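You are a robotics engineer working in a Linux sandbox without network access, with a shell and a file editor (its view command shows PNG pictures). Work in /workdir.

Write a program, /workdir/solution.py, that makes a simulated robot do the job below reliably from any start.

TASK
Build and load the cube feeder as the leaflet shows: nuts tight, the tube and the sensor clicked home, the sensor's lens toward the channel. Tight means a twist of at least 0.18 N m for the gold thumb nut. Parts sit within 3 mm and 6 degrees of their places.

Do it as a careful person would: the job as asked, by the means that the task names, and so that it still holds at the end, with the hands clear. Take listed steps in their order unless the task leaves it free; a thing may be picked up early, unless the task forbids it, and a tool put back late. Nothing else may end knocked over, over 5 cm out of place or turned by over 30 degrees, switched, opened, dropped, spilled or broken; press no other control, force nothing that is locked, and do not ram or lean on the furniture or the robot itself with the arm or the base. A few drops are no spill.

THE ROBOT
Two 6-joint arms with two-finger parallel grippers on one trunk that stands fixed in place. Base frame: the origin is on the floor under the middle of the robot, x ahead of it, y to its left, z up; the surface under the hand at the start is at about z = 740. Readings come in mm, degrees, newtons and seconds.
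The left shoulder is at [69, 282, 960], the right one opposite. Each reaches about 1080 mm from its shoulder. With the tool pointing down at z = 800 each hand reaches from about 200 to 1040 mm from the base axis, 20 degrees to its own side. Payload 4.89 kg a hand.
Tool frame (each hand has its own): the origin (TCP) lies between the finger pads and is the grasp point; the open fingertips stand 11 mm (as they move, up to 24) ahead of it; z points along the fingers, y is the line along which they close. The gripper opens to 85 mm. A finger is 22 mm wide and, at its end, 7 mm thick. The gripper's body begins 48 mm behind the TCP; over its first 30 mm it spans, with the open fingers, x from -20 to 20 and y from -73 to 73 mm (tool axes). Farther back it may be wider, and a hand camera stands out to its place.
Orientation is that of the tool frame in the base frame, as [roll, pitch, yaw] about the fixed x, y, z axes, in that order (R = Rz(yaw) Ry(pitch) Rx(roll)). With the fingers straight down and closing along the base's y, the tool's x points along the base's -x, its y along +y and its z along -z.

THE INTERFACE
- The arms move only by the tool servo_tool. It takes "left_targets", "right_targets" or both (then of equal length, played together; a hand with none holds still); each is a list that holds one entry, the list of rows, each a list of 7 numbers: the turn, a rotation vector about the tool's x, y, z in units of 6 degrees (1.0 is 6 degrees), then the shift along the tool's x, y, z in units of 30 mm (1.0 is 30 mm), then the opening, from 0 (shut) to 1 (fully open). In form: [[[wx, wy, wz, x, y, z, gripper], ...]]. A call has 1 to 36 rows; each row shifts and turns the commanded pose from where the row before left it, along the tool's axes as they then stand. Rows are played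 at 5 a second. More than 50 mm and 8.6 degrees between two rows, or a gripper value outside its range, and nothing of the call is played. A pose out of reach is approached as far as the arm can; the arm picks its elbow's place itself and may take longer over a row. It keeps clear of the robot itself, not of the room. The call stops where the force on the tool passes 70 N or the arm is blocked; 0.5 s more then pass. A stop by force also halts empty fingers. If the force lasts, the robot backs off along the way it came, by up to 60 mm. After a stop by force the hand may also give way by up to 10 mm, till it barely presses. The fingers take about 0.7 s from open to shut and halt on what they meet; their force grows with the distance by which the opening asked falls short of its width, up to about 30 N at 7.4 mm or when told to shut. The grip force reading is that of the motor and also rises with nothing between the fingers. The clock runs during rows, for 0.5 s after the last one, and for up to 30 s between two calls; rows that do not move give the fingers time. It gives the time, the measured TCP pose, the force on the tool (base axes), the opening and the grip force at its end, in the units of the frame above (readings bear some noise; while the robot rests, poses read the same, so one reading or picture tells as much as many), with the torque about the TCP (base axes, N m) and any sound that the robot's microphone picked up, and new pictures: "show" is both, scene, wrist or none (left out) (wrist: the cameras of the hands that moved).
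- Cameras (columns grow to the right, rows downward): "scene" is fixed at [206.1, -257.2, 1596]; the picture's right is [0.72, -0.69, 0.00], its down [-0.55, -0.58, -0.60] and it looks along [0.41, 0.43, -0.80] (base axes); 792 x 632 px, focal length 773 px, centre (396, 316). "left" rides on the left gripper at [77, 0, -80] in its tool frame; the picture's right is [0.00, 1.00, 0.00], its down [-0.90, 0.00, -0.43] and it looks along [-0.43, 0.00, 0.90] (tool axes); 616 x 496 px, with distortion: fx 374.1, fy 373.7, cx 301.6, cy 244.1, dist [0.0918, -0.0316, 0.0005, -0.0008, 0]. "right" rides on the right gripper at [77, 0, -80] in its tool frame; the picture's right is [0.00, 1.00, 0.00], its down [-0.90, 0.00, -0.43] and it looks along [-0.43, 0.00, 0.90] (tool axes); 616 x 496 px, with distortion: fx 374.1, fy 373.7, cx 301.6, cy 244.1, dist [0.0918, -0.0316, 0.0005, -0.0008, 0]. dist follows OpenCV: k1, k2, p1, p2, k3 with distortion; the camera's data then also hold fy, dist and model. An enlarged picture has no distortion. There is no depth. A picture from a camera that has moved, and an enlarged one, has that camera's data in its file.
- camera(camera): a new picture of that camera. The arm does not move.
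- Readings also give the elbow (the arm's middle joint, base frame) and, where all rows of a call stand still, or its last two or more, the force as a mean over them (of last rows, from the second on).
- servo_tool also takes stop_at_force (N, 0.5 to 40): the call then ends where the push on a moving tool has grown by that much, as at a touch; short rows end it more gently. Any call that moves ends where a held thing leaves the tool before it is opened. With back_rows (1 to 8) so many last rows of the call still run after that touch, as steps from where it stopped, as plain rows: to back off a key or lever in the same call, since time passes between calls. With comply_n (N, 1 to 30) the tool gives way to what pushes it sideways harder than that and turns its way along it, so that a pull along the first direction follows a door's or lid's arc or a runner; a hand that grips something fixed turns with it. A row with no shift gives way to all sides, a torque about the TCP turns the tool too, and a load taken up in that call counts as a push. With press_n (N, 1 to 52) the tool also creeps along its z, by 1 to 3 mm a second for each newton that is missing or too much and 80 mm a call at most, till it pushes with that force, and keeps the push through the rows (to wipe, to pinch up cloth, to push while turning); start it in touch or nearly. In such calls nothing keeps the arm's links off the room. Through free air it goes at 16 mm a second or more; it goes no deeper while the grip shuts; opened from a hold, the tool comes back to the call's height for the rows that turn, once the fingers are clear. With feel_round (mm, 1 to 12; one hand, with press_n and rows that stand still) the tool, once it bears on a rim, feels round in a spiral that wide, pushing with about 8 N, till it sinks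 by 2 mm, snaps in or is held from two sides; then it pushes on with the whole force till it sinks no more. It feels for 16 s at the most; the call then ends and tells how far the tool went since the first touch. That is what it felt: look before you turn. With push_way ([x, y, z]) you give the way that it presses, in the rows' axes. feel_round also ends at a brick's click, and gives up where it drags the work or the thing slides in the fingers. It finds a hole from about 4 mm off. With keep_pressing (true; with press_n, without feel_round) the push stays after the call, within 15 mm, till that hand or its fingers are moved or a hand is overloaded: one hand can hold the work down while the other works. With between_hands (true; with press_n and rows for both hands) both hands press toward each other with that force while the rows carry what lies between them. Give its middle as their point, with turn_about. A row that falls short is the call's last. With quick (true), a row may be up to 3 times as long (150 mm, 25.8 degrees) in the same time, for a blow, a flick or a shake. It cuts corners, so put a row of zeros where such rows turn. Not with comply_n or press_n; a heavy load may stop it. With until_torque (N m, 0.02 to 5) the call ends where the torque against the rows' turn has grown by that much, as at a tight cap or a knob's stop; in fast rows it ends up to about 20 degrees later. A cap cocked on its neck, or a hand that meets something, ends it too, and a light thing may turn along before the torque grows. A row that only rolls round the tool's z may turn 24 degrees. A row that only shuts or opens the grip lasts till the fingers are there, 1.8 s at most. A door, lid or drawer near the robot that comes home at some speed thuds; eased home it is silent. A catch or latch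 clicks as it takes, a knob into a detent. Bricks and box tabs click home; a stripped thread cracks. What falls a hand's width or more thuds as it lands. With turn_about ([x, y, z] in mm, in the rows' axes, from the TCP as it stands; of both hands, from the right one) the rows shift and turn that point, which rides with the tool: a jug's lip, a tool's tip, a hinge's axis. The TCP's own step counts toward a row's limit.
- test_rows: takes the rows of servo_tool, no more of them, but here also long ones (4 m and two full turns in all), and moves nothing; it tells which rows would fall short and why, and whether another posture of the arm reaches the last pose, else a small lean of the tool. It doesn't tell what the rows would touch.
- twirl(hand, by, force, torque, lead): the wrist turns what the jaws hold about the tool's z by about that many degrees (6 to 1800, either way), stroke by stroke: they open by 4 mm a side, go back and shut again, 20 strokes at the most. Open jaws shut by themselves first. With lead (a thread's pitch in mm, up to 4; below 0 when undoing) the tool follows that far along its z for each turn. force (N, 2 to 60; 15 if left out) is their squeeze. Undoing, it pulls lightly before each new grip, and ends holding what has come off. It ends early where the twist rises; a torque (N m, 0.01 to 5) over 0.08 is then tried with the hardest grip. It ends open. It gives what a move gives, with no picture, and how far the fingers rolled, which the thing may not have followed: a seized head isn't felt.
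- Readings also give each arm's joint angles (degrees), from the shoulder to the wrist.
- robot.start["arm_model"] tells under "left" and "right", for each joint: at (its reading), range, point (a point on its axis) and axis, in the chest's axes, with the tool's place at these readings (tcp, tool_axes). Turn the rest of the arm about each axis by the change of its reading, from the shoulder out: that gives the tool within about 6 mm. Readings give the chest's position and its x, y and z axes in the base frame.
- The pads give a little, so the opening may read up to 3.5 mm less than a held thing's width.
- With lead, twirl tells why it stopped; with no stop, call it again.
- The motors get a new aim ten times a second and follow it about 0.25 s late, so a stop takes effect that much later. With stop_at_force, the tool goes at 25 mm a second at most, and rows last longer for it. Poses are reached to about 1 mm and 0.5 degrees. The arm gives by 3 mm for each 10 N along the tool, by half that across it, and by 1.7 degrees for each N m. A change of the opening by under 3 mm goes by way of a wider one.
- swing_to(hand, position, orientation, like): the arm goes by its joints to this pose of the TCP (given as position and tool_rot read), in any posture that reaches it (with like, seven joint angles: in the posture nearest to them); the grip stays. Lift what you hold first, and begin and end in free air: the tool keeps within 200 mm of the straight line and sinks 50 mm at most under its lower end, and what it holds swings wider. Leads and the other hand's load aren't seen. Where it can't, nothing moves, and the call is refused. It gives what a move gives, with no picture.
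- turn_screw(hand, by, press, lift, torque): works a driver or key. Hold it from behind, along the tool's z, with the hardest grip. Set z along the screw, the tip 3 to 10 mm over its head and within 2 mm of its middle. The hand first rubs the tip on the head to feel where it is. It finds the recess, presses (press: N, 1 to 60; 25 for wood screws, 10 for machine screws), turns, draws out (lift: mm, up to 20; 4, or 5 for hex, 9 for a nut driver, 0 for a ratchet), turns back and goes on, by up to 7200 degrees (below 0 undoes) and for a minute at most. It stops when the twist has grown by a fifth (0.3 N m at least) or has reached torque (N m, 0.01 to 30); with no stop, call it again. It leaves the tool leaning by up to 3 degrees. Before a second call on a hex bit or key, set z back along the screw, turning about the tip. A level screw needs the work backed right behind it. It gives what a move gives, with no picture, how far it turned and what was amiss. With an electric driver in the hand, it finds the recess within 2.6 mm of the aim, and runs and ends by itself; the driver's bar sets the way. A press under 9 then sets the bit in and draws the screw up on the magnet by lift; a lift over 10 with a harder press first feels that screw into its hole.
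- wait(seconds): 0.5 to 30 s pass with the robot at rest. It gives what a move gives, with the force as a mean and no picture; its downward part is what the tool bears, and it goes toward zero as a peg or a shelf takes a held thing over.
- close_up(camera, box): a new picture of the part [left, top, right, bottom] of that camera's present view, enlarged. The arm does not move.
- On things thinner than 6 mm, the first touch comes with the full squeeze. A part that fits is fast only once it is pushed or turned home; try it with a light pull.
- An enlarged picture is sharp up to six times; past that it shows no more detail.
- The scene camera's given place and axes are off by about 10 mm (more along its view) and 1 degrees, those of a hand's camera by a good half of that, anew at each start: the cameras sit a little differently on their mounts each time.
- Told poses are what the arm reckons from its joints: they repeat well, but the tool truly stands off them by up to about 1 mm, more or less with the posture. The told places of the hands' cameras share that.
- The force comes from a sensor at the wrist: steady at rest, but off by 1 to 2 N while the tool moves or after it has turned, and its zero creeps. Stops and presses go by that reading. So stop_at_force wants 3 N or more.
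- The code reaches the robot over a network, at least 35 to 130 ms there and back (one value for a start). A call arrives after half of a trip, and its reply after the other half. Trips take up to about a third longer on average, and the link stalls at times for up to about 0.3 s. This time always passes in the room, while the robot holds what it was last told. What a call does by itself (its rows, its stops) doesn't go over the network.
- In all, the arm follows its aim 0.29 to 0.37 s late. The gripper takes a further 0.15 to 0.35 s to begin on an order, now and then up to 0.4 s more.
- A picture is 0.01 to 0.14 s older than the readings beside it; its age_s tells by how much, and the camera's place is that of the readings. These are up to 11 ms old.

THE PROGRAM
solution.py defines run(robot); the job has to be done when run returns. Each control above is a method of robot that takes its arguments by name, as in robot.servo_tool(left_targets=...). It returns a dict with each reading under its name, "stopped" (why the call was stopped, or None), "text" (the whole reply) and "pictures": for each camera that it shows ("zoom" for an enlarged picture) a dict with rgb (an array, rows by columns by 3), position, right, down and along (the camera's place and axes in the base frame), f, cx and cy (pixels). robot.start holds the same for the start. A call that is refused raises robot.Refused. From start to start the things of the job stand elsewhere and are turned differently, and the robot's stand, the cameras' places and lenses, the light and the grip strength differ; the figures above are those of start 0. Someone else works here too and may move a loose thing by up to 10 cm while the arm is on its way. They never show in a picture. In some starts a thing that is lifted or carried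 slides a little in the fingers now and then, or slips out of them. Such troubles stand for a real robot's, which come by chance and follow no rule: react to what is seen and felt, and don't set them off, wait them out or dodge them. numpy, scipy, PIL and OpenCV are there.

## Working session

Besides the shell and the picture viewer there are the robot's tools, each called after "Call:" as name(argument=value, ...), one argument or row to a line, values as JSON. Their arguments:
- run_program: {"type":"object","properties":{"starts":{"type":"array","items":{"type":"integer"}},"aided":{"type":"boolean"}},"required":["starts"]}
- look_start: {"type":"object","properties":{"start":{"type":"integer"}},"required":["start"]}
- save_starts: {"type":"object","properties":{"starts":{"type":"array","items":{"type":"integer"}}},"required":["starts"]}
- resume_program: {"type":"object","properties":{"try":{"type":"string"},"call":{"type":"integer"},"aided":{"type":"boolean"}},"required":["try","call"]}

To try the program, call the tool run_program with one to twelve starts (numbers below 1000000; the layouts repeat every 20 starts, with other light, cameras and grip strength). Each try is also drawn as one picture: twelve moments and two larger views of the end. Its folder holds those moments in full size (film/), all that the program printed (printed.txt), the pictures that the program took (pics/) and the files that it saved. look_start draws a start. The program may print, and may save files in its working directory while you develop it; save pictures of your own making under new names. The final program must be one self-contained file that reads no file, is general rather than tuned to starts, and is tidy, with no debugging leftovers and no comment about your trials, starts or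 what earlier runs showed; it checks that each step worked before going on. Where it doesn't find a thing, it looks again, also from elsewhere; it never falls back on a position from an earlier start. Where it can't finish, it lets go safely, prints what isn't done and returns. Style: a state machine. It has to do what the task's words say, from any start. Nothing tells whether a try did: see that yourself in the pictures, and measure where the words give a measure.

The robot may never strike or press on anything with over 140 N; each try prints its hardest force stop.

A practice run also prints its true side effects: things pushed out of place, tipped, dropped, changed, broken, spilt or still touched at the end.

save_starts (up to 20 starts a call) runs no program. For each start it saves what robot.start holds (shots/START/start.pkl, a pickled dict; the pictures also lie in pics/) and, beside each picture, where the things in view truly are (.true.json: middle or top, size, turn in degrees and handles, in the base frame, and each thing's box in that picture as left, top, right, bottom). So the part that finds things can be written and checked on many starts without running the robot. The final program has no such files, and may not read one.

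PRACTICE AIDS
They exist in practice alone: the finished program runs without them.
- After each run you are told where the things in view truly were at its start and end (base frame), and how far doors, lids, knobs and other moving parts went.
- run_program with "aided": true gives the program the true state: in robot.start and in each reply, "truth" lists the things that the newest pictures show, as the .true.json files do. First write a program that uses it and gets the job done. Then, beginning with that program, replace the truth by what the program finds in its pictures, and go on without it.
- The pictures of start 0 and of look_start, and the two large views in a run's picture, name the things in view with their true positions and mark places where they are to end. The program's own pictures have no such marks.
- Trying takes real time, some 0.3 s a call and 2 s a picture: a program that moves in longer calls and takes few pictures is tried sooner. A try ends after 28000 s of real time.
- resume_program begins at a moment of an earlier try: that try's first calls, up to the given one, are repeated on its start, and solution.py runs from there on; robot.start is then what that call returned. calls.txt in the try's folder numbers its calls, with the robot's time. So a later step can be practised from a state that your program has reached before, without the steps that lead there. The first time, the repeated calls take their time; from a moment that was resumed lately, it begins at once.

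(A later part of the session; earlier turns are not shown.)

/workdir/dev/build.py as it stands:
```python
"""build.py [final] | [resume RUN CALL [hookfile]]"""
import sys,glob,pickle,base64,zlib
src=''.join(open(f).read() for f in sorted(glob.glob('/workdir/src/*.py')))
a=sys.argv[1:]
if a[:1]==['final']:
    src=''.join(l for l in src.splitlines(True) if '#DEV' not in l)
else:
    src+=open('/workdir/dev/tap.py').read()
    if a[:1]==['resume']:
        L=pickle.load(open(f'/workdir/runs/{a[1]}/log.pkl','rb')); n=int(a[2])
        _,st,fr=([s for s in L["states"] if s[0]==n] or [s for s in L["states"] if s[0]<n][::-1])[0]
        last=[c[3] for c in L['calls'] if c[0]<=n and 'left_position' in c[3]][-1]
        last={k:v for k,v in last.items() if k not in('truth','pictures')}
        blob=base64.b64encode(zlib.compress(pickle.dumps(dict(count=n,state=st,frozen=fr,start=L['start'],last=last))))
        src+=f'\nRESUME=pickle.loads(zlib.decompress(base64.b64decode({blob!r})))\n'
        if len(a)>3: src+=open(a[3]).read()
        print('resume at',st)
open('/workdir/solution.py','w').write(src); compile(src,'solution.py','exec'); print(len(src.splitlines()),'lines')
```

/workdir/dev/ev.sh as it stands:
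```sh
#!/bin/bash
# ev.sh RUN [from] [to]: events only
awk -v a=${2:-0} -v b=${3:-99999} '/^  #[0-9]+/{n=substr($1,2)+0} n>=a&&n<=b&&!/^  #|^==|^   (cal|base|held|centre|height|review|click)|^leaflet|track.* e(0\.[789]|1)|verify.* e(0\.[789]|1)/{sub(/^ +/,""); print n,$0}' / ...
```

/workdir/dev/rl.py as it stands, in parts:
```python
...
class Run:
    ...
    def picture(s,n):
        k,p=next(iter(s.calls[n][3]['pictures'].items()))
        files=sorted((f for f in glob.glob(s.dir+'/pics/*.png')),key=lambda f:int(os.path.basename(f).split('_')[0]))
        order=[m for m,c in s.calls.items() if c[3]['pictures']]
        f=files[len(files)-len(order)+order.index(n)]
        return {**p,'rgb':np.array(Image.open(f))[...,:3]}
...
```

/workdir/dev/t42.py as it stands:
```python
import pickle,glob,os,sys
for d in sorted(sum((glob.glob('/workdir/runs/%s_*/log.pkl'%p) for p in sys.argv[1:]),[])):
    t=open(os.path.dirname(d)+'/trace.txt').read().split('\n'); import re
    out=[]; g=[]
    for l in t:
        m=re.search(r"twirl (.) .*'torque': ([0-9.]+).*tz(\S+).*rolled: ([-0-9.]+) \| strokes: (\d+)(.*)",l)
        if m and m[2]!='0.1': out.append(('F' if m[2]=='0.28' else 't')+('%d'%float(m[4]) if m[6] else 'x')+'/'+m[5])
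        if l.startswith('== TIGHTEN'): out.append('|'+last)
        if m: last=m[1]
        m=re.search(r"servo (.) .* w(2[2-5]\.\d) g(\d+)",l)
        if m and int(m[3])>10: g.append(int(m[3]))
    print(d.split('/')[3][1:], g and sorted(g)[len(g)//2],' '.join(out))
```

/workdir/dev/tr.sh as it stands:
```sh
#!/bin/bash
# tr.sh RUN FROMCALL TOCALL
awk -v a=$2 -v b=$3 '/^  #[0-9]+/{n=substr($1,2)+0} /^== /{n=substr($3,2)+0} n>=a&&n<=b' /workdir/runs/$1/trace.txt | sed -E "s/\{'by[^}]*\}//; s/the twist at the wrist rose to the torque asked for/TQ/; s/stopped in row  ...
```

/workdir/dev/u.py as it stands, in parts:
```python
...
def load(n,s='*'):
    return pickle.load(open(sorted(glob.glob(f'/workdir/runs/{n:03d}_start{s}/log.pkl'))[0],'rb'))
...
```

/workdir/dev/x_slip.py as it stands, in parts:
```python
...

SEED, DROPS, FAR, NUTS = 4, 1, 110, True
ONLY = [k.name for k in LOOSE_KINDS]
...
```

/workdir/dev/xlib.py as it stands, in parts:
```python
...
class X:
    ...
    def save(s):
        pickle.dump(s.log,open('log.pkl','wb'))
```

Call:
run_program(
  starts=[102,116,120,121,123,124,125,126,127,128,129,130],
  aided=false,
)

```text
start 102: the program ran to its end; ended at 945 s after 360 calls; force stops 0; side effects: none; picture: runs/036_start102/film.png
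truly, at the start (base frame, mm): blue pusher middle [898.0, -26.0, 765.0], turned -93.0 degrees; orange bridge middle [699.0, 200.0, 751.0], turned -97.0 degrees; purple cube middle [662.0, -23.0, 752.0], turned 2.0 degrees; white cube middle [925.0, 121.0, 752.0], turned -154.0 degrees; pink cube middle [525.0, -196.0, 752.0], turned -120.0 degrees; steel weight middle [836.0, -158.0, 762.0], turned 53.0 degrees; gold thumb nut middle [911.0, -280.0, 747.0], turned 49.0 degrees; gold thumb nut middle [704.0, -283.0, 747.0], turned 81.0 degrees; magazine tube middle [770.0, -353.0, 771.0], turned 87.0 degrees; green sensor middle [971.0, 315.0, 762.0], turned 28.0 degrees; sensor stand middle [765.0, 355.0, 748.0], turned -90.0 degrees
truly, at the end (base frame, mm): blue pusher middle [794.0, 60.0, 783.0], turned -91.0 degrees; orange bridge middle [795.0, 10.0, 796.0], turned -90.0 degrees; purple cube middle [796.0, 10.0, 770.0], turned 0.0 degrees; white cube middle [794.0, 10.0, 795.0], turned 180.0 degrees; pink cube middle [795.0, 10.0, 820.0], turned -93.0 degrees; steel weight middle [796.0, 10.0, 855.0], turned 90.0 degrees; gold thumb nut middle [851.0, 10.0, 800.0], turned 60.0 degrees; gold thumb nut middle [739.0, 10.0, 800.0], turned 67.0 degrees; magazine tube middle [795.0, 10.0, 824.0], turned 90.0 degrees; green sensor middle [843.0, -65.0, 772.0], turned -90.0 degrees; black thumb nut middle [675.0, 695.0, 747.0], turned 90.0 degrees; sensor stand middle [765.0, 355.0, 748.0], turned -90.0 degrees
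done 10 real 1193 s {'servo_tool': 409, 'camera': 72, 'close_up': 130, 'twirl': 425}

start 116: the program ran to its end; ended at 901 s after 328 calls; force stops 0; side effects: none; picture: runs/036_start116/film.png
truly, at the start (base frame, mm): blue pusher middle [593.0, 144.0, 765.0], turned -91.0 degrees; orange bridge middle [836.0, 376.0, 751.0], turned 81.0 degrees; purple cube middle [719.0, -84.0, 752.0], turned -119.0 degrees; white cube middle [508.0, -28.0, 752.0], turned -126.0 degrees; pink cube middle [633.0, -24.0, 752.0], turned -52.0 degrees; steel weight middle [862.0, -11.0, 762.0], turned 141.0 degrees; gold thumb nut middle [869.0, 188.0, 747.0], turned 112.0 degrees; gold thumb nut middle [880.0, 54.0, 747.0], turned -40.0 degrees; magazine tube middle [593.0, 46.0, 771.0], turned 73.0 degrees; green sensor middle [662.0, 254.0, 762.0], turned 59.0 degrees; sensor stand middle [715.0, 455.0, 748.0], turned -90.0 degrees
truly, at the end (base frame, mm): blue pusher middle [745.0, 160.0, 783.0], turned -90.0 degrees; orange bridge middle [744.0, 110.0, 796.0], turned 90.0 degrees; purple cube middle [744.0, 111.0, 770.0], turned -90.0 degrees; white cube middle [745.0, 111.0, 795.0], turned -91.0 degrees; pink cube middle [744.0, 110.0, 820.0], turned 6.0 degrees; steel weight middle [746.0, 110.0, 855.0], turned -180.0 degrees; gold thumb nut middle [689.0, 110.0, 800.0], turned 57.0 degrees; gold thumb nut middle [801.0, 110.0, 800.0], turned -89.0 degrees; magazine tube middle [744.0, 110.0, 824.0], turned 90.0 degrees; green sensor middle [793.0, 35.0, 772.0], turned -90.0 degrees; sensor stand middle [715.0, 455.0, 748.0], turned -90.0 degrees
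done 10 real 1132 s {'servo_tool': 394, 'camera': 68, 'close_up': 103, 'twirl': 422}

start 120: the program ran to its end; ended at 968 s after 348 calls; force stops 0; side effects: none; picture: runs/036_start120/film.png
truly, at the start (base frame, mm): blue pusher middle [532.0, 277.0, 765.0], turned -168.0 degrees; orange bridge middle [774.0, 337.0, 751.0], turned 29.0 degrees; purple cube middle [716.0, -4.0, 752.0], turned -70.0 degrees; white cube middle [839.0, 123.0, 752.0], turned 33.0 degrees; pink cube middle [673.0, -59.0, 752.0], turned 73.0 degrees; steel weight middle [470.0, 130.0, 762.0], turned 9.0 degrees; gold thumb nut middle [807.0, 219.0, 747.0], turned -107.0 degrees; gold thumb nut middle [500.0, 17.0, 747.0], turned 39.0 degrees; magazine tube middle [638.0, -249.0, 771.0], turned 133.0 degrees; green sensor middle [679.0, 438.0, 762.0], turned -127.0 degrees; sensor stand middle [665.0, 505.0, 748.0], turned -90.0 degrees
truly, at the end (base frame, mm): blue pusher middle [695.0, 210.0, 783.0], turned -90.0 degrees; orange bridge middle [694.0, 160.0, 796.0], turned 90.0 degrees; purple cube middle [694.0, 159.0, 770.0], turned -89.0 degrees; white cube middle [695.0, 159.0, 795.0], turned -2.0 degrees; pink cube middle [694.0, 160.0, 820.0], turned 92.0 degrees; steel weight middle [696.0, 160.0, 855.0], turned 0.0 degrees; gold thumb nut middle [639.0, 160.0, 800.0], turned -162.0 degrees; gold thumb nut middle [751.0, 160.0, 800.0], turned 41.0 degrees; magazine tube middle [694.0, 160.0, 824.0], turned 90.0 degrees; green sensor middle [743.0, 85.0, 772.0], turned -90.0 degrees; sensor stand middle [665.0, 505.0, 748.0], turned -90.0 degrees
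done 10 real 1127 s {'servo_tool': 416, 'camera': 67, 'close_up': 113, 'twirl': 390}

start 121: the program ran to its end; ended at 942 s after 335 calls; force stops 0; side effects: none; picture: runs/036_start121/film.png
truly, at the start (base frame, mm): blue pusher middle [531.0, 445.0, 765.0], turned -162.0 degrees; orange bridge middle [817.0, 447.0, 751.0], turned -1.0 degrees; purple cube middle [840.0, -289.0, 752.0], turned 151.0 degrees; white cube middle [709.0, -154.0, 752.0], turned -33.0 degrees; pink cube middle [645.0, -250.0, 752.0], turned 28.0 degrees; steel weight middle [739.0, -224.0, 762.0], turned 125.0 degrees; gold thumb nut middle [694.0, -55.0, 747.0], turned 118.0 degrees; gold thumb nut middle [540.0, -64.0, 747.0], turned -121.0 degrees; magazine tube middle [854.0, -140.0, 771.0], turned -139.0 degrees; green sensor middle [601.0, 55.0, 762.0], turned -16.0 degrees
truly, at the end (base frame, mm): blue pusher middle [745.0, 160.0, 783.0], turned -90.0 degrees; orange bridge middle [746.0, 110.0, 796.0], turned -90.0 degrees; purple cube middle [744.0, 109.0, 770.0], turned 180.0 degrees; white cube middle [745.0, 110.0, 795.0], turned 0.0 degrees; pink cube middle [746.0, 110.0, 820.0], turned 2.0 degrees; steel weight middle [746.0, 110.0, 855.0], turned -180.0 degrees; gold thumb nut middle [689.0, 110.0, 800.0], turned 69.0 degrees; gold thumb nut middle [801.0, 110.0, 800.0], turned -118.0 degrees; magazine tube middle [746.0, 110.0, 824.0], turned 180.0 degrees; green sensor middle [793.0, 35.0, 772.0], turned -90.0 degrees; sensor stand middle [715.0, 455.0, 748.0], turned -90.0 degrees
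done 10 real 1124 s {'servo_tool': 406, 'camera': 66, 'close_up': 116, 'twirl': 380}

start 123: the program ran to its end; ended at 1100 s after 341 calls; force stops 0; side effects: none; picture: runs/036_start123/film.png
truly, at the start (base frame, mm): blue pusher middle [807.0, 298.0, 765.0], turned 46.0 degrees; orange bridge middle [680.0, 338.0, 751.0], turned -56.0 degrees; purple cube middle [820.0, -14.0, 752.0], turned 63.0 degrees; white cube middle [818.0, 201.0, 752.0], turned 153.0 degrees; pink cube middle [947.0, -284.0, 752.0], turned -56.0 degrees; steel weight middle [839.0, 52.0, 762.0], turned 147.0 degrees; gold thumb nut middle [695.0, -202.0, 747.0], turned -52.0 degrees; gold thumb nut middle [889.0, -175.0, 747.0], turned 57.0 degrees; magazine tube middle [536.0, 68.0, 771.0], turned 173.0 degrees; green sensor middle [518.0, 133.0, 762.0], turned -141.0 degrees
truly, at the end (base frame, mm): orange bridge middle [695.0, 110.0, 796.0], turned -90.0 degrees; purple cube middle [695.0, 111.0, 770.0], turned 93.0 degrees; white cube middle [694.0, 109.0, 795.0], turned -180.0 degrees; pink cube middle [696.0, 111.0, 820.0], turned -89.0 degrees; steel weight middle [695.0, 110.0, 855.0], turned -180.0 degrees; gold thumb nut middle [639.0, 110.0, 800.0], turned -46.0 degrees; gold thumb nut middle [751.0, 110.0, 800.0], turned 56.0 degrees; magazine tube middle [695.0, 110.0, 824.0], turned -179.0 degrees; sensor stand middle [665.0, 455.0, 748.0], turned -90.0 degrees; scrap tray middle [715.0, 650.0, 751.0], turned -93.0 degrees
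done 10 real 1285 s {'servo_tool': 413, 'camera': 64, 'close_up': 104, 'twirl': 560}

start 124: the program ran to its end; ended at 956 s after 342 calls; force stops 0; side effects: none; picture: runs/036_start124/film.png
truly, at the start (base frame, mm): blue pusher middle [864.0, 208.0, 765.0], turned 4.0 degrees; orange bridge middle [553.0, 93.0, 751.0], turned -13.0 degrees; purple cube middle [802.0, -292.0, 752.0], turned -106.0 degrees; white cube middle [888.0, 73.0, 752.0], turned -29.0 degrees; pink cube middle [523.0, -180.0, 752.0], turned 174.0 degrees; steel weight middle [546.0, -121.0, 762.0], turned -46.0 degrees; gold thumb nut middle [781.0, -101.0, 747.0], turned -80.0 degrees; gold thumb nut middle [883.0, -185.0, 747.0], turned -110.0 degrees; magazine tube middle [609.0, -79.0, 771.0], turned -130.0 degrees; green sensor middle [862.0, 3.0, 762.0], turned -164.0 degrees; sensor stand middle [715.0, 405.0, 748.0], turned -90.0 degrees
truly, at the end (base frame, mm): blue pusher middle [745.0, 111.0, 783.0], turned -90.0 degrees; orange bridge middle [745.0, 60.0, 796.0], turned -90.0 degrees; purple cube middle [745.0, 58.0, 770.0], turned -89.0 degrees; white cube middle [745.0, 61.0, 795.0], turned -2.0 degrees; pink cube middle [745.0, 60.0, 820.0], turned -93.0 degrees; steel weight middle [745.0, 60.0, 855.0], turned 0.0 degrees; gold thumb nut middle [689.0, 60.0, 800.0], turned -156.0 degrees; gold thumb nut middle [801.0, 60.0, 800.0], turned -107.0 degrees; magazine tube middle [745.0, 60.0, 824.0], turned -90.0 degrees; green sensor middle [793.0, -15.0, 772.0], turned -90.0 degrees; sensor stand middle [715.0, 405.0, 748.0], turned -90.0 degrees; black thumb nut middle [625.0, 745.0, 747.0], turned 90.0 degrees; scrap tray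 middle [765.0, 600.0, 751.0], turned -93.0 degrees
done 10 real 1165 s {'servo_tool': 438, 'camera': 73, 'close_up': 108, 'twirl': 403}

start 125: the program ran to its end; ended at 1107 s after 430 calls; force stops 0; side effects: none; picture: runs/036_start125/film.png
truly, at the start (base frame, mm): blue pusher middle [865.0, 153.0, 765.0], turned 82.0 degrees; orange bridge middle [639.0, 224.0, 751.0], turned -40.0 degrees; purple cube middle [886.0, 21.0, 752.0], turned 101.0 degrees; white cube middle [827.0, -168.0, 752.0], turned -163.0 degrees; pink cube middle [693.0, -58.0, 752.0], turned -125.0 degrees; steel weight middle [617.0, 49.0, 762.0], turned 40.0 degrees; gold thumb nut middle [843.0, 69.0, 747.0], turned 174.0 degrees; gold thumb nut middle [743.0, -257.0, 747.0], turned 140.0 degrees; magazine tube middle [761.0, -84.0, 771.0], turned -97.0 degrees; green sensor middle [572.0, 371.0, 762.0], turned -66.0 degrees; sensor stand middle [715.0, 455.0, 748.0], turned -90.0 degrees
truly, at the end (base frame, mm): blue pusher middle [745.0, 160.0, 783.0], turned -90.0 degrees; orange bridge middle [745.0, 111.0, 796.0], turned -90.0 degrees; purple cube middle [744.0, 109.0, 770.0], turned 88.0 degrees; white cube middle [746.0, 110.0, 795.0], turned -179.0 degrees; pink cube middle [746.0, 112.0, 820.0], turned -89.0 degrees; steel weight middle [746.0, 111.0, 855.0], turned 91.0 degrees; gold thumb nut middle [689.0, 110.0, 800.0], turned 106.0 degrees; gold thumb nut middle [801.0, 110.0, 800.0], turned 174.0 degrees; magazine tube middle [745.0, 111.0, 824.0], turned -180.0 degrees; green sensor middle [793.0, 35.0, 772.0], turned -90.0 degrees; sensor stand middle [715.0, 455.0, 748.0], turned -90.0 degrees
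done 10 real 1330 s {'servo_tool': 519, 'camera': 81, 'close_up': 130, 'twirl': 400}
INSERT: the pusher stopped 24.6 mm above its seat x1; CARRY: the fingers are empty x1

start 126: the program ran to its end; ended at 978 s after 344 calls; force stops 0; side effects: none; picture: runs/036_start126/film.png
truly, at the start (base frame, mm): blue pusher middle [663.0, 315.0, 765.0], turned 89.0 degrees; orange bridge middle [470.0, 183.0, 751.0], turned 5.0 degrees; purple cube middle [678.0, -273.0, 752.0], turned 153.0 degrees; white cube middle [616.0, -262.0, 752.0], turned 78.0 degrees; pink cube middle [764.0, -61.0, 752.0], turned 178.0 degrees; steel weight middle [792.0, 87.0, 762.0], turned 12.0 degrees; gold thumb nut middle [548.0, 55.0, 747.0], turned -64.0 degrees; gold thumb nut middle [588.0, -167.0, 747.0], turned -109.0 degrees; magazine tube middle [716.0, -154.0, 771.0], turned 38.0 degrees; green sensor middle [609.0, 275.0, 762.0], turned 125.0 degrees; sensor stand middle [615.0, 405.0, 748.0], turned -90.0 degrees
truly, at the end (base frame, mm): blue pusher middle [645.0, 110.0, 783.0], turned -90.0 degrees; orange bridge middle [646.0, 61.0, 796.0], turned -90.0 degrees; purple cube middle [645.0, 62.0, 770.0], turned 180.0 degrees; white cube middle [645.0, 62.0, 795.0], turned 91.0 degrees; pink cube middle [646.0, 60.0, 820.0], turned 179.0 degrees; steel weight middle [646.0, 61.0, 855.0], turned 0.0 degrees; gold thumb nut middle [589.0, 60.0, 800.0], turned -121.0 degrees; gold thumb nut middle [701.0, 60.0, 800.0], turned -105.0 degrees; magazine tube middle [646.0, 61.0, 824.0], turned 0.0 degrees; green sensor middle [693.0, -15.0, 772.0], turned -90.0 degrees; sensor stand middle [615.0, 405.0, 748.0], turned -90.0 degrees;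 scrap tray middle [665.0, 600.0, 751.0], turned -93.0 degrees; black thumb nut middle [525.0, 745.0, 747.0], turned 90.0 degrees
done 10 real 1176 s {'servo_tool': 411, 'camera': 73, 'close_up': 113, 'twirl': 434}

start 127: the program ran to its end; ended at 952 s after 337 calls; force stops 0; side effects: none; picture: runs/036_start127/film.png
truly, at the start (base frame, mm): blue pusher middle [737.0, 223.0, 765.0], turned 74.0 degrees; orange bridge middle [541.0, 162.0, 751.0], turned -81.0 degrees; purple cube middle [511.0, 1.0, 752.0], turned 67.0 degrees; white cube middle [838.0, 17.0, 752.0], turned -50.0 degrees; pink cube middle [814.0, -80.0, 752.0], turned -74.0 degrees; steel weight middle [732.0, -155.0, 762.0], turned -2.0 degrees; gold thumb nut middle [794.0, -127.0, 747.0], turned -86.0 degrees; gold thumb nut middle [492.0, -295.0, 747.0], turned -48.0 degrees; magazine tube middle [486.0, -216.0, 771.0], turned -113.0 degrees; green sensor middle [801.0, 148.0, 762.0], turned 107.0 degrees; sensor stand middle [665.0, 355.0, 748.0], turned -90.0 degrees
truly, at the end (base frame, mm): blue pusher middle [695.0, 60.0, 783.0], turned -90.0 degrees; orange bridge middle [695.0, 10.0, 796.0], turned -90.0 degrees; purple cube middle [695.0, 11.0, 770.0], turned 90.0 degrees; white cube middle [695.0, 11.0, 795.0], turned -1.0 degrees; pink cube middle [694.0, 9.0, 820.0], turned -89.0 degrees; steel weight middle [695.0, 11.0, 855.0], turned 1.0 degrees; gold thumb nut middle [639.0, 10.0, 800.0], turned -21.0 degrees; gold thumb nut middle [751.0, 10.0, 800.0], turned -7.0 degrees; magazine tube middle [695.0, 10.0, 824.0], turned -90.0 degrees; green sensor middle [743.0, -65.0, 772.0], turned -90.0 degrees; sensor stand middle [665.0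, 355.0, 748.0], turned -90.0 degrees; black thumb nut middle [575.0, 695.0, 747.0], turned 90.0 degrees; scrap tray middle [715.0, 550.0, 751.0], turned -93.0 degrees
done 10 real 1109 s {'servo_tool': 402, 'camera': 67, 'close_up': 109, 'twirl': 387}

start 128: the program ran to its end; ended at 928 s after 343 calls; force stops 0; side effects: none; picture: runs/036_start128/film.png
truly, at the start (base frame, mm): blue pusher middle [649.0, 339.0, 765.0], turned 116.0 degrees; orange bridge middle [812.0, 396.0, 751.0], turned -178.0 degrees; purple cube middle [656.0, -291.0, 752.0], turned -72.0 degrees; white cube middle [861.0, 208.0, 752.0], turned -47.0 degrees; pink cube middle [491.0, -97.0, 752.0], turned 98.0 degrees; steel weight middle [700.0, -37.0, 762.0], turned 63.0 degrees; gold thumb nut middle [676.0, -95.0, 747.0], turned 52.0 degrees; gold thumb nut middle [591.0, -98.0, 747.0], turned -180.0 degrees; magazine tube middle [734.0, -158.0, 771.0], turned -145.0 degrees; green sensor middle [851.0, 288.0, 762.0], turned -11.0 degrees
truly, at the end (base frame, mm): orange bridge middle [745.0, 110.0, 796.0], turned 90.0 degrees; purple cube middle [745.0, 108.0, 770.0], turned -95.0 degrees; white cube middle [746.0, 109.0, 795.0], turned 0.0 degrees; pink cube middle [745.0, 111.0, 820.0], turned 176.0 degrees; steel weight middle [745.0, 110.0, 855.0], turned 90.0 degrees; gold thumb nut middle [689.0, 110.0, 800.0], turned 22.0 degrees; gold thumb nut middle [801.0, 110.0, 800.0], turned 179.0 degrees; magazine tube middle [745.0, 110.0, 824.0], turned 179.0 degrees; sensor stand middle [715.0, 455.0, 748.0], turned -90.0 degrees
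done 10 real 1078 s {'servo_tool': 398, 'camera': 71, 'close_up': 115, 'twirl': 351}
GRASP: the pusher is no longer where it was x1; NUDGE_CUBE: the first cube is off its place, and c x1

start 129: the program ran to its end; ended at 1507 s after 504 calls; force stops 0; side effects: none; picture: runs/036_start129/film.png
truly, at the start (base frame, mm): blue pusher middle [663.0, 299.0, 765.0], turned -5.0 degrees; orange bridge middle [855.0, 403.0, 751.0], turned -155.0 degrees; purple cube middle [814.0, -152.0, 752.0], turned 92.0 degrees; white cube middle [529.0, 0.0, 752.0], turned -6.0 degrees; pink cube middle [806.0, -28.0, 752.0], turned 36.0 degrees; steel weight middle [549.0, -149.0, 762.0], turned -93.0 degrees; gold thumb nut middle [706.0, -279.0, 747.0], turned -51.0 degrees; gold thumb nut middle [895.0, -281.0, 747.0], turned -113.0 degrees; magazine tube middle [639.0, -111.0, 771.0], turned 85.0 degrees; green sensor middle [486.0, 109.0, 762.0], turned -139.0 degrees; sensor stand middle [665.0, 405.0, 748.0], turned -90.0 degrees
truly, at the end (base frame, mm): orange bridge middle [695.0, 59.0, 796.0], turned 90.0 degrees; purple cube middle [695.0, 58.0, 770.0], turned 91.0 degrees; white cube middle [694.0, 59.0, 795.0], turned -1.0 degrees; pink cube middle [695.0, 58.0, 820.0], turned 0.0 degrees; steel weight middle [695.0, 59.0, 855.0], turned 89.0 degrees; gold thumb nut middle [639.0, 60.0, 800.0], turned -48.0 degrees; gold thumb nut middle [751.0, 60.0, 800.0], turned -108.0 degrees; magazine tube middle [695.0, 59.0, 824.0], turned 90.0 degrees; sensor stand middle [665.0, 405.0, 748.0], turned -90.0 degrees; scrap tray middle [715.0, 600.0, 751.0], turned -93.0 degrees; black thumb nut middle [575.0, 745.0, 747.0], turned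 90.0 degrees
done 10 real 1956 s {'servo_tool': 655, 'camera': 82, 'close_up': 138, 'twirl': 398}
GRASP: the fingers are empty x1; CARRY: the fingers are empty x2

start 130: the program ran to its end; ended at 981 s after 343 calls; force stops 0; side effects: none; picture: runs/036_start130/film.png
truly, at the start (base frame, mm): blue pusher middle [560.0, 123.0, 765.0], turned 142.0 degrees; orange bridge middle [763.0, 280.0, 751.0], turned 43.0 degrees; purple cube middle [835.0, -44.0, 752.0], turned -25.0 degrees; white cube middle [786.0, -115.0, 752.0], turned 102.0 degrees; pink cube middle [875.0, 89.0, 752.0], turned 30.0 degrees; steel weight middle [835.0, -121.0, 762.0], turned -123.0 degrees; gold thumb nut middle [624.0, -63.0, 747.0], turned 53.0 degrees; gold thumb nut middle [552.0, 25.0, 747.0], turned 78.0 degrees; magazine tube middle [767.0, -216.0, 771.0], turned -176.0 degrees; green sensor middle [542.0, 209.0, 762.0], turned 55.0 degrees; sensor stand middle [715.0, 405.0, 748.0], turned -90.0 degrees
truly, at the end (base frame, mm): blue pusher middle [745.0, 110.0, 783.0], turned -90.0 degrees; orange bridge middle [745.0, 60.0, 796.0], turned 90.0 degrees; purple cube middle [746.0, 60.0, 770.0], turned -1.0 degrees; white cube middle [746.0, 60.0, 795.0], turned 92.0 degrees; pink cube middle [746.0, 62.0, 820.0], turned 0.0 degrees; steel weight middle [745.0, 61.0, 855.0], turned -90.0 degrees; gold thumb nut middle [689.0, 60.0, 800.0], turned 12.0 degrees; gold thumb nut middle [801.0, 60.0, 800.0], turned 54.0 degrees; magazine tube middle [745.0, 60.0, 824.0], turned 180.0 degrees; sensor stand middle [715.0, 405.0, 748.0], turned -90.0 degrees; black thumb nut middle [625.0, 745.0, 747.0], turned 90.0 degrees; scrap tray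 middle [765.0, 600.0, 751.0], turned -93.0 degrees
done 10 real 1117 s {'servo_tool': 430, 'camera': 71, 'close_up': 108, 'twirl': 373}
```

```bash
cd /workdir; python dev/t42.py 036; grep -n "pink cube" runs/036_start116/trace.txt | grep "==" | tr '\n' ' '; n=$(grep "== ALIGN.*pink" runs/036_start116/trace.txt | sed -E 's/.*@([0-9]+).*/\1/'); dev/tr.sh 036_start116 $n $((n+16)) | cut -c1-170; dev/ev.sh 036_start129 55 | grep -v "seen\|located\|clue" | head -50
```

```text
36_start102 29 |r tx/2 t1/2 |l tx/4 t9/2
36_start116 24 |l tx/3 t1/2 |l tx/2 t13/2
36_start120 30 |l tx/3 t0/2 |l t8/2 t0/2
36_start121 21 |r tx/2 t9/2 |l tx/2 t1/2
36_start123 27 |r tx/2 t8/2 |r tx/2 t16/2 tx/4 t27/2 tx/2 tx/1 tx/3 t0/2
36_start124 39 |r t26/2 t1/2 |r t9/2 t0/2
36_start125 40 |l t9/2 t1/2 |l t10/2 t1/2
36_start126 24 |l tx/3 t1/2 |r tx/3 t16/2 tx/3 t0/2
36_start127 27 |r tx/4 t8/2 |r tx/3 t8/2
36_start128 34 |r t9/2 t1/2 |l t0/2 t0/2
36_start129 33 |r t9/2 t1/2 |r t9/2 tx/2 t50/2 t0/2
36_start130 31 |l t31/2 t1/2 |l t9/2 t0/2
381:== REVIEW @268 pink cube 383:== CHECK_PUSHER @270 pink cube 385:== CHECK_CUBE @271 pink cube 389:== CHOOSE @274 pink cube 390:== PLAN @274 pink cube 392:== APPROACH @274 pink cube 394:== GRASP @276 pink cube 401:== CARRY @282 pink cube 404:== ALIGN @284 pink cube 408:== INSERT @287 pink cube 411:== CENTRE @288 pink cube 415:== RELEASE @290 pink cube 418:== VERIFY @292 pink cube #284 l n14  t833 p[745.3 110.9 905.1] r[180.0 0.4 179.7] f[-0.9 1.0 2.4] tz-0.01 w24.8 g24 
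== ALIGN @284 pink cube
held pink cube [745.3 111.  880.9] yaw 89.7 lean 0.2 e0.78 c1.00 [-0.03  0.1   0.03] [-0.  -0.   0.1]
base bridge [744.6 110.9 795.1] yaw 90.1 lean 0.0 e0.75 c0.98 [0.16 0.25 0.01]
#287 l n4  t835 p[744.4 110.4 894.2] r[-179.8 -0.1 -179.8] f[-0.8 1.2 2.4] tz0.01 w24.8 g24 
== INSERT @287 pink cube
#288 l n11  t838 p[744.4 110.2 879.1] r[-179.8 -0.1 -179.8] f[-0.3 -0.6 0.0] tz0.00 w24.8 g24 
height 35.29 [-0.64  0.5  35.29]
== CENTRE @288 pink cube
held pink cube [744.2 110.3 854.9] yaw 90.2 lean 0.4 e0.80 c0.91 [-0.1  -0.01  0.03] [ 0.  0. -0.]
base bridge [744.4 110.5 795. ] yaw 90.1 lean 0.0 e0.83 c0.99 [-0.22 -0.31 -0.08]
centre [-0.34  0.17 35.34] [-0.2   0.3   0.15]
== RELEASE @290 pink cube
#291 l n5  t841 p[744.3 110.1 879.3] r[-180.0 0.4 -179.8] f[0.2 -0.3 0.0] tz-0.02 w35.3 g0 
#292 l n6  t843 p[744.4 110.2 934.1] r[-180.0 0.4 -179.8] f[0.1 0.2 -0.7] tz-0.02 w35.3 g0 
== VERIFY @292 pink cube
#293 l n7  t845 p[799.8 109.1 942.7] r[179.8 -15.9 -179.8] f[0.0 1.2 -0.7] tz0.03 w84.8 g0 
base bridge [744.6 110.5 795.1] yaw 90.1 lean 0.0 e1.00 c0.95 [ 0.23 -0.05  0.07]
verify face 0.9032258064516129
done: pink cube in the tube
== REVIEW @295 weight
#296 l n5  t847 p[781.8 109.6 975.4] r[-179.9 -10.2 -179.8] f[-0.1 0.5 -0.4] tz0.00 w84.8 g0 
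== CHECK_PUSHER @297 weight
review pusher [745.2 160.2 782.7] yaw -90.4 lean 0.0 e0.91 c0.95 [0.05 0.09 0.  ]
== CHECK_CUBE @298 weight
#299 l n19  t852 p[746.9 68.3 950.7] r[179.8 40.3 -89.9] f[-1.7 -1.6 5.1] tz-0.16 w84.8 g0 
base feeder [745.1 110.5 772.1] yaw -89.9 lean 0.0 e1.00 c0.00 [-0.07  0.05  0.01]
foot -1.399999999999996
58 plan left pitch 0 leans 0 0 flaw 0.0 w 18 o 42 to 0 
65 track pusher [663 298 764] y-4.8 L0.0 e0.55 c0.97 [ 0.19 -0.28 0. ]
77 done: pusher in the channel
80 plan left pitch 0 leans 0 0 flaw 0.0 w 22 o 46 to 0 
90 GRASP: the fingers are empty
100 plan right pitch 0 leans 1 0 flaw 0.0 w 24 o 48 to 0 
123 done: sensor clicked into its socket
126 plan left pitch 0 leans 0 0 flaw 0.0 w 44 o 68 to 0 
130 forget bridge
139 plan left pitch 0 leans 0 0 flaw 0.0 w 44 o 68 to 0 
157 done: bridge on the studs
160 plan right pitch 0 leans 0 0 flaw 0.0 w 26 o 50 to 0 
191 done: first nut tight
194 plan right pitch 0 leans 0 0 flaw 0.0 w 26 o 50 to 0 
228 done: second nut tight
231 plan left pitch 0 leans 0 0 flaw 0.0 w 34 o 58 to 0 
252 done: tube clicked into the bridge
255 plan right pitch 0 leans 0 0 flaw 0.0 w 25 o 49 to 0 
277 foot 2.00
277 done: purple cube in the tube
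283 foot 2.00
291 foot 0.80
291 plan left pitch 0 leans 0 0 flaw 0.0 w 25 o 49 to 0 
313 verify face 0.81
313 done: white cube in the tube
319 foot 0.80
319 plan right pitch 0 leans 0 0 flaw 0.0 w 25 o 49 to 0 
341 verify face 0.87
341 done: pink cube in the tube
347 foot 1.40
347 plan left pitch 0 leans 0 0 flaw 0.0 w 16 o 40 to 0 
360 CARRY: the fingers are empty
363 verify weight [689 65 876] y90 L2.3 e0.48 c0.06 [ 6.11 5.78 22] [-2.1 0.9 0.1] [0.31, 0.38, 0.32, 0.51]
366 verify weight [688 57 853] y92 L1.9 e0.35 c0.00 [-1.24 7.9 0.08] [ 1.1 -1.5 1.8] [0.35, 0.35, 0.4, 0.39]
369 verify weight [700 58 868] y87 L1.5 e0.35 c0.64 [-0.29 -5.5 14] [-0.1 -1.5 -3.2] [0.49, 0.56, 0.67, 0.66]
369 VERIFY: the weight is not at its seat
414 plan right pitch 50 leans 40 50 flaw 2.3 w 16 o 40 to 0 relay 
430 plan left pitch 0 leans 0 0 flaw 0.0 w 16 o 40 to 0 
443 CARRY: the fingers are empty
453 plan left pitch 50 leans 41 50 flaw 2.4 w 25 o 49 to 0 relay 
477 plan left pitch 0 leans 0 0 flaw 0.0 w 16 o 40 to 0 
495 done: weight on the cubes
501 foot 1.40
```

```bash
cd /workdir/dev; cat > t45.py <<'E'
from rl import *
ims=[]
for name,n in (('036_start116',295),('036_start116',289)):
    r=Run(name); ims.append(r.picture(n)['rgb'])
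h=420; Image.fromarray(np.hstack([cv2.resize(i,(int(i.shape[1]*h/i.shape[0]),h)) for i in ims])).save('/workdir/pics/a.png')
# true cube yaws over time, aided runs
for d in sorted(glob.glob('/workdir/runs/024_*')+glob.glob('/workdir/runs/012_*')+glob.glob('/workdir/runs/028_*')):
    L=pickle.load(open(d+'/log.pkl','rb')); h={}
    for c in L['calls']:
        for t in c[3].get('truth') or []:
            if 'cube' in t['name'] and round(t['centre'][2]) in (770,771,795,796,820,821) and not (t['centre'][2]<780 and 'purple' not in t['name']):
                y=int((t['yaw']+45)%90-45); l=h.setdefault(t['name'][:3],[])
                if not l or l[-1]!=y: l.append(y)
    print(d[-11:],h)
E
python t45.py
```

```text
012_start10 {}
012_start11 {'pur': [0], 'whi': [0], 'pin': [0]}
/012_start4 {'pur': [0], 'whi': [0], 'pin': [0]}
/012_start5 {'pur': [0], 'whi': [0], 'pin': [0]}
/012_start6 {'pur': [-4, -1], 'whi': [2, 1], 'pin': [1]}
/012_start7 {}
/012_start8 {'pur': [-3], 'whi': [0], 'pin': [0]}
/012_start9 {'pur': [2, -2], 'whi': [0], 'pin': [0]}
024_start20 {'pur': [0, -3, -2], 'whi': [0, 1, 0, 1], 'pin': [0]}
024_start21 {'pur': [0], 'whi': [3], 'pin': [0]}
024_start22 {'pur': [1, -2], 'whi': [-1, 0], 'pin': [0]}
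024_start23 {'pur': [1, 0], 'whi': [1, 0, 1], 'pin': [2]}
024_start32 {'pur': [1, 0], 'whi': [1, 0], 'pin': [-1]}
024_start33 {'pur': [1, 0], 'whi': [0], 'pin': [1, 2]}
024_start34 {'pur': [0, -1], 'whi': [1, 0], 'pin': [0]}
024_start35 {}
024_start36 {'pur': [2, 4], 'whi': [0], 'pin': [0]}
024_start37 {'pur': [1, 0, 1], 'whi': [1, 0, 1], 'pin': [2]}
024_start38 {'pur': [2, 0], 'whi': [0], 'pin': [0]}
024_start39 {'pur': [0, -1], 'whi': [0], 'pin': [-1]}
028_start50 {}
028_start51 {'pur': [18, -42, -37, -30, -4, 33], 'whi': [2], 'pin': [1]}
028_start52 {}
028_start53 {'pur': [0, 4, 15, 7, 0], 'whi': [-2], 'pin': [-34, -28, -5]}
028_start54 {'pur': [-6, 2], 'whi': [1, 0], 'pin': [-1]}
028_start56 {'pur': [5, 36, -6, 44, 29, -28, 29], 'whi': [-1, -2], 'pin': [1, 0]}
028_start57 {'pur': [1], 'whi': [0], 'pin': [-41, 0, 39, -34, -38, -13, 34, -27]}
028_start58 {'pur': [0, -7, 2, 36, 3, -12, 10], 'whi': [-7, -1, 19, 24, 38, 36], 'pin': [-3, 11, 38, 36]}
```

View /workdir/pics/a.png

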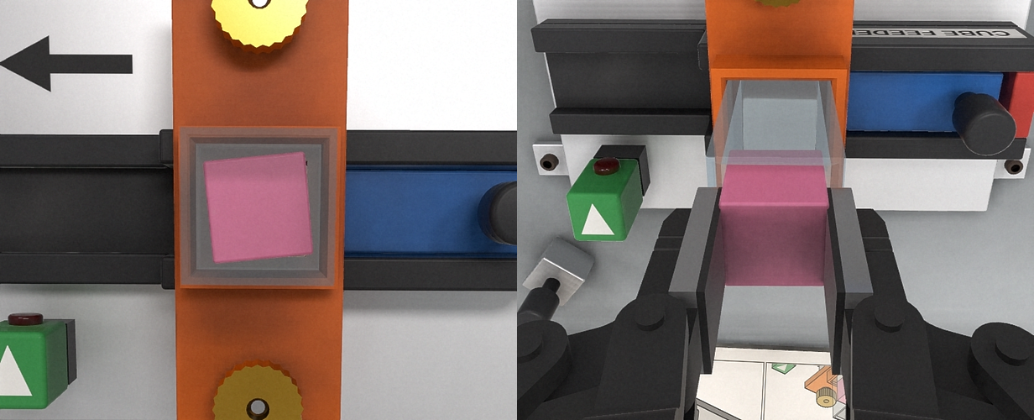

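```bash
cd /workdir; rm -rf src_v6; cp -r src src_v6; sed -i 's/SEED, DROPS, FAR, NUTS = 4, 1, 110/SEED, DROPS, FAR, NUTS = 5, 1, 200/' dev/x_slip.py; python dev/build.py; cat dev/x_slip.py >> solution.py
```

```text
2237 lines
```

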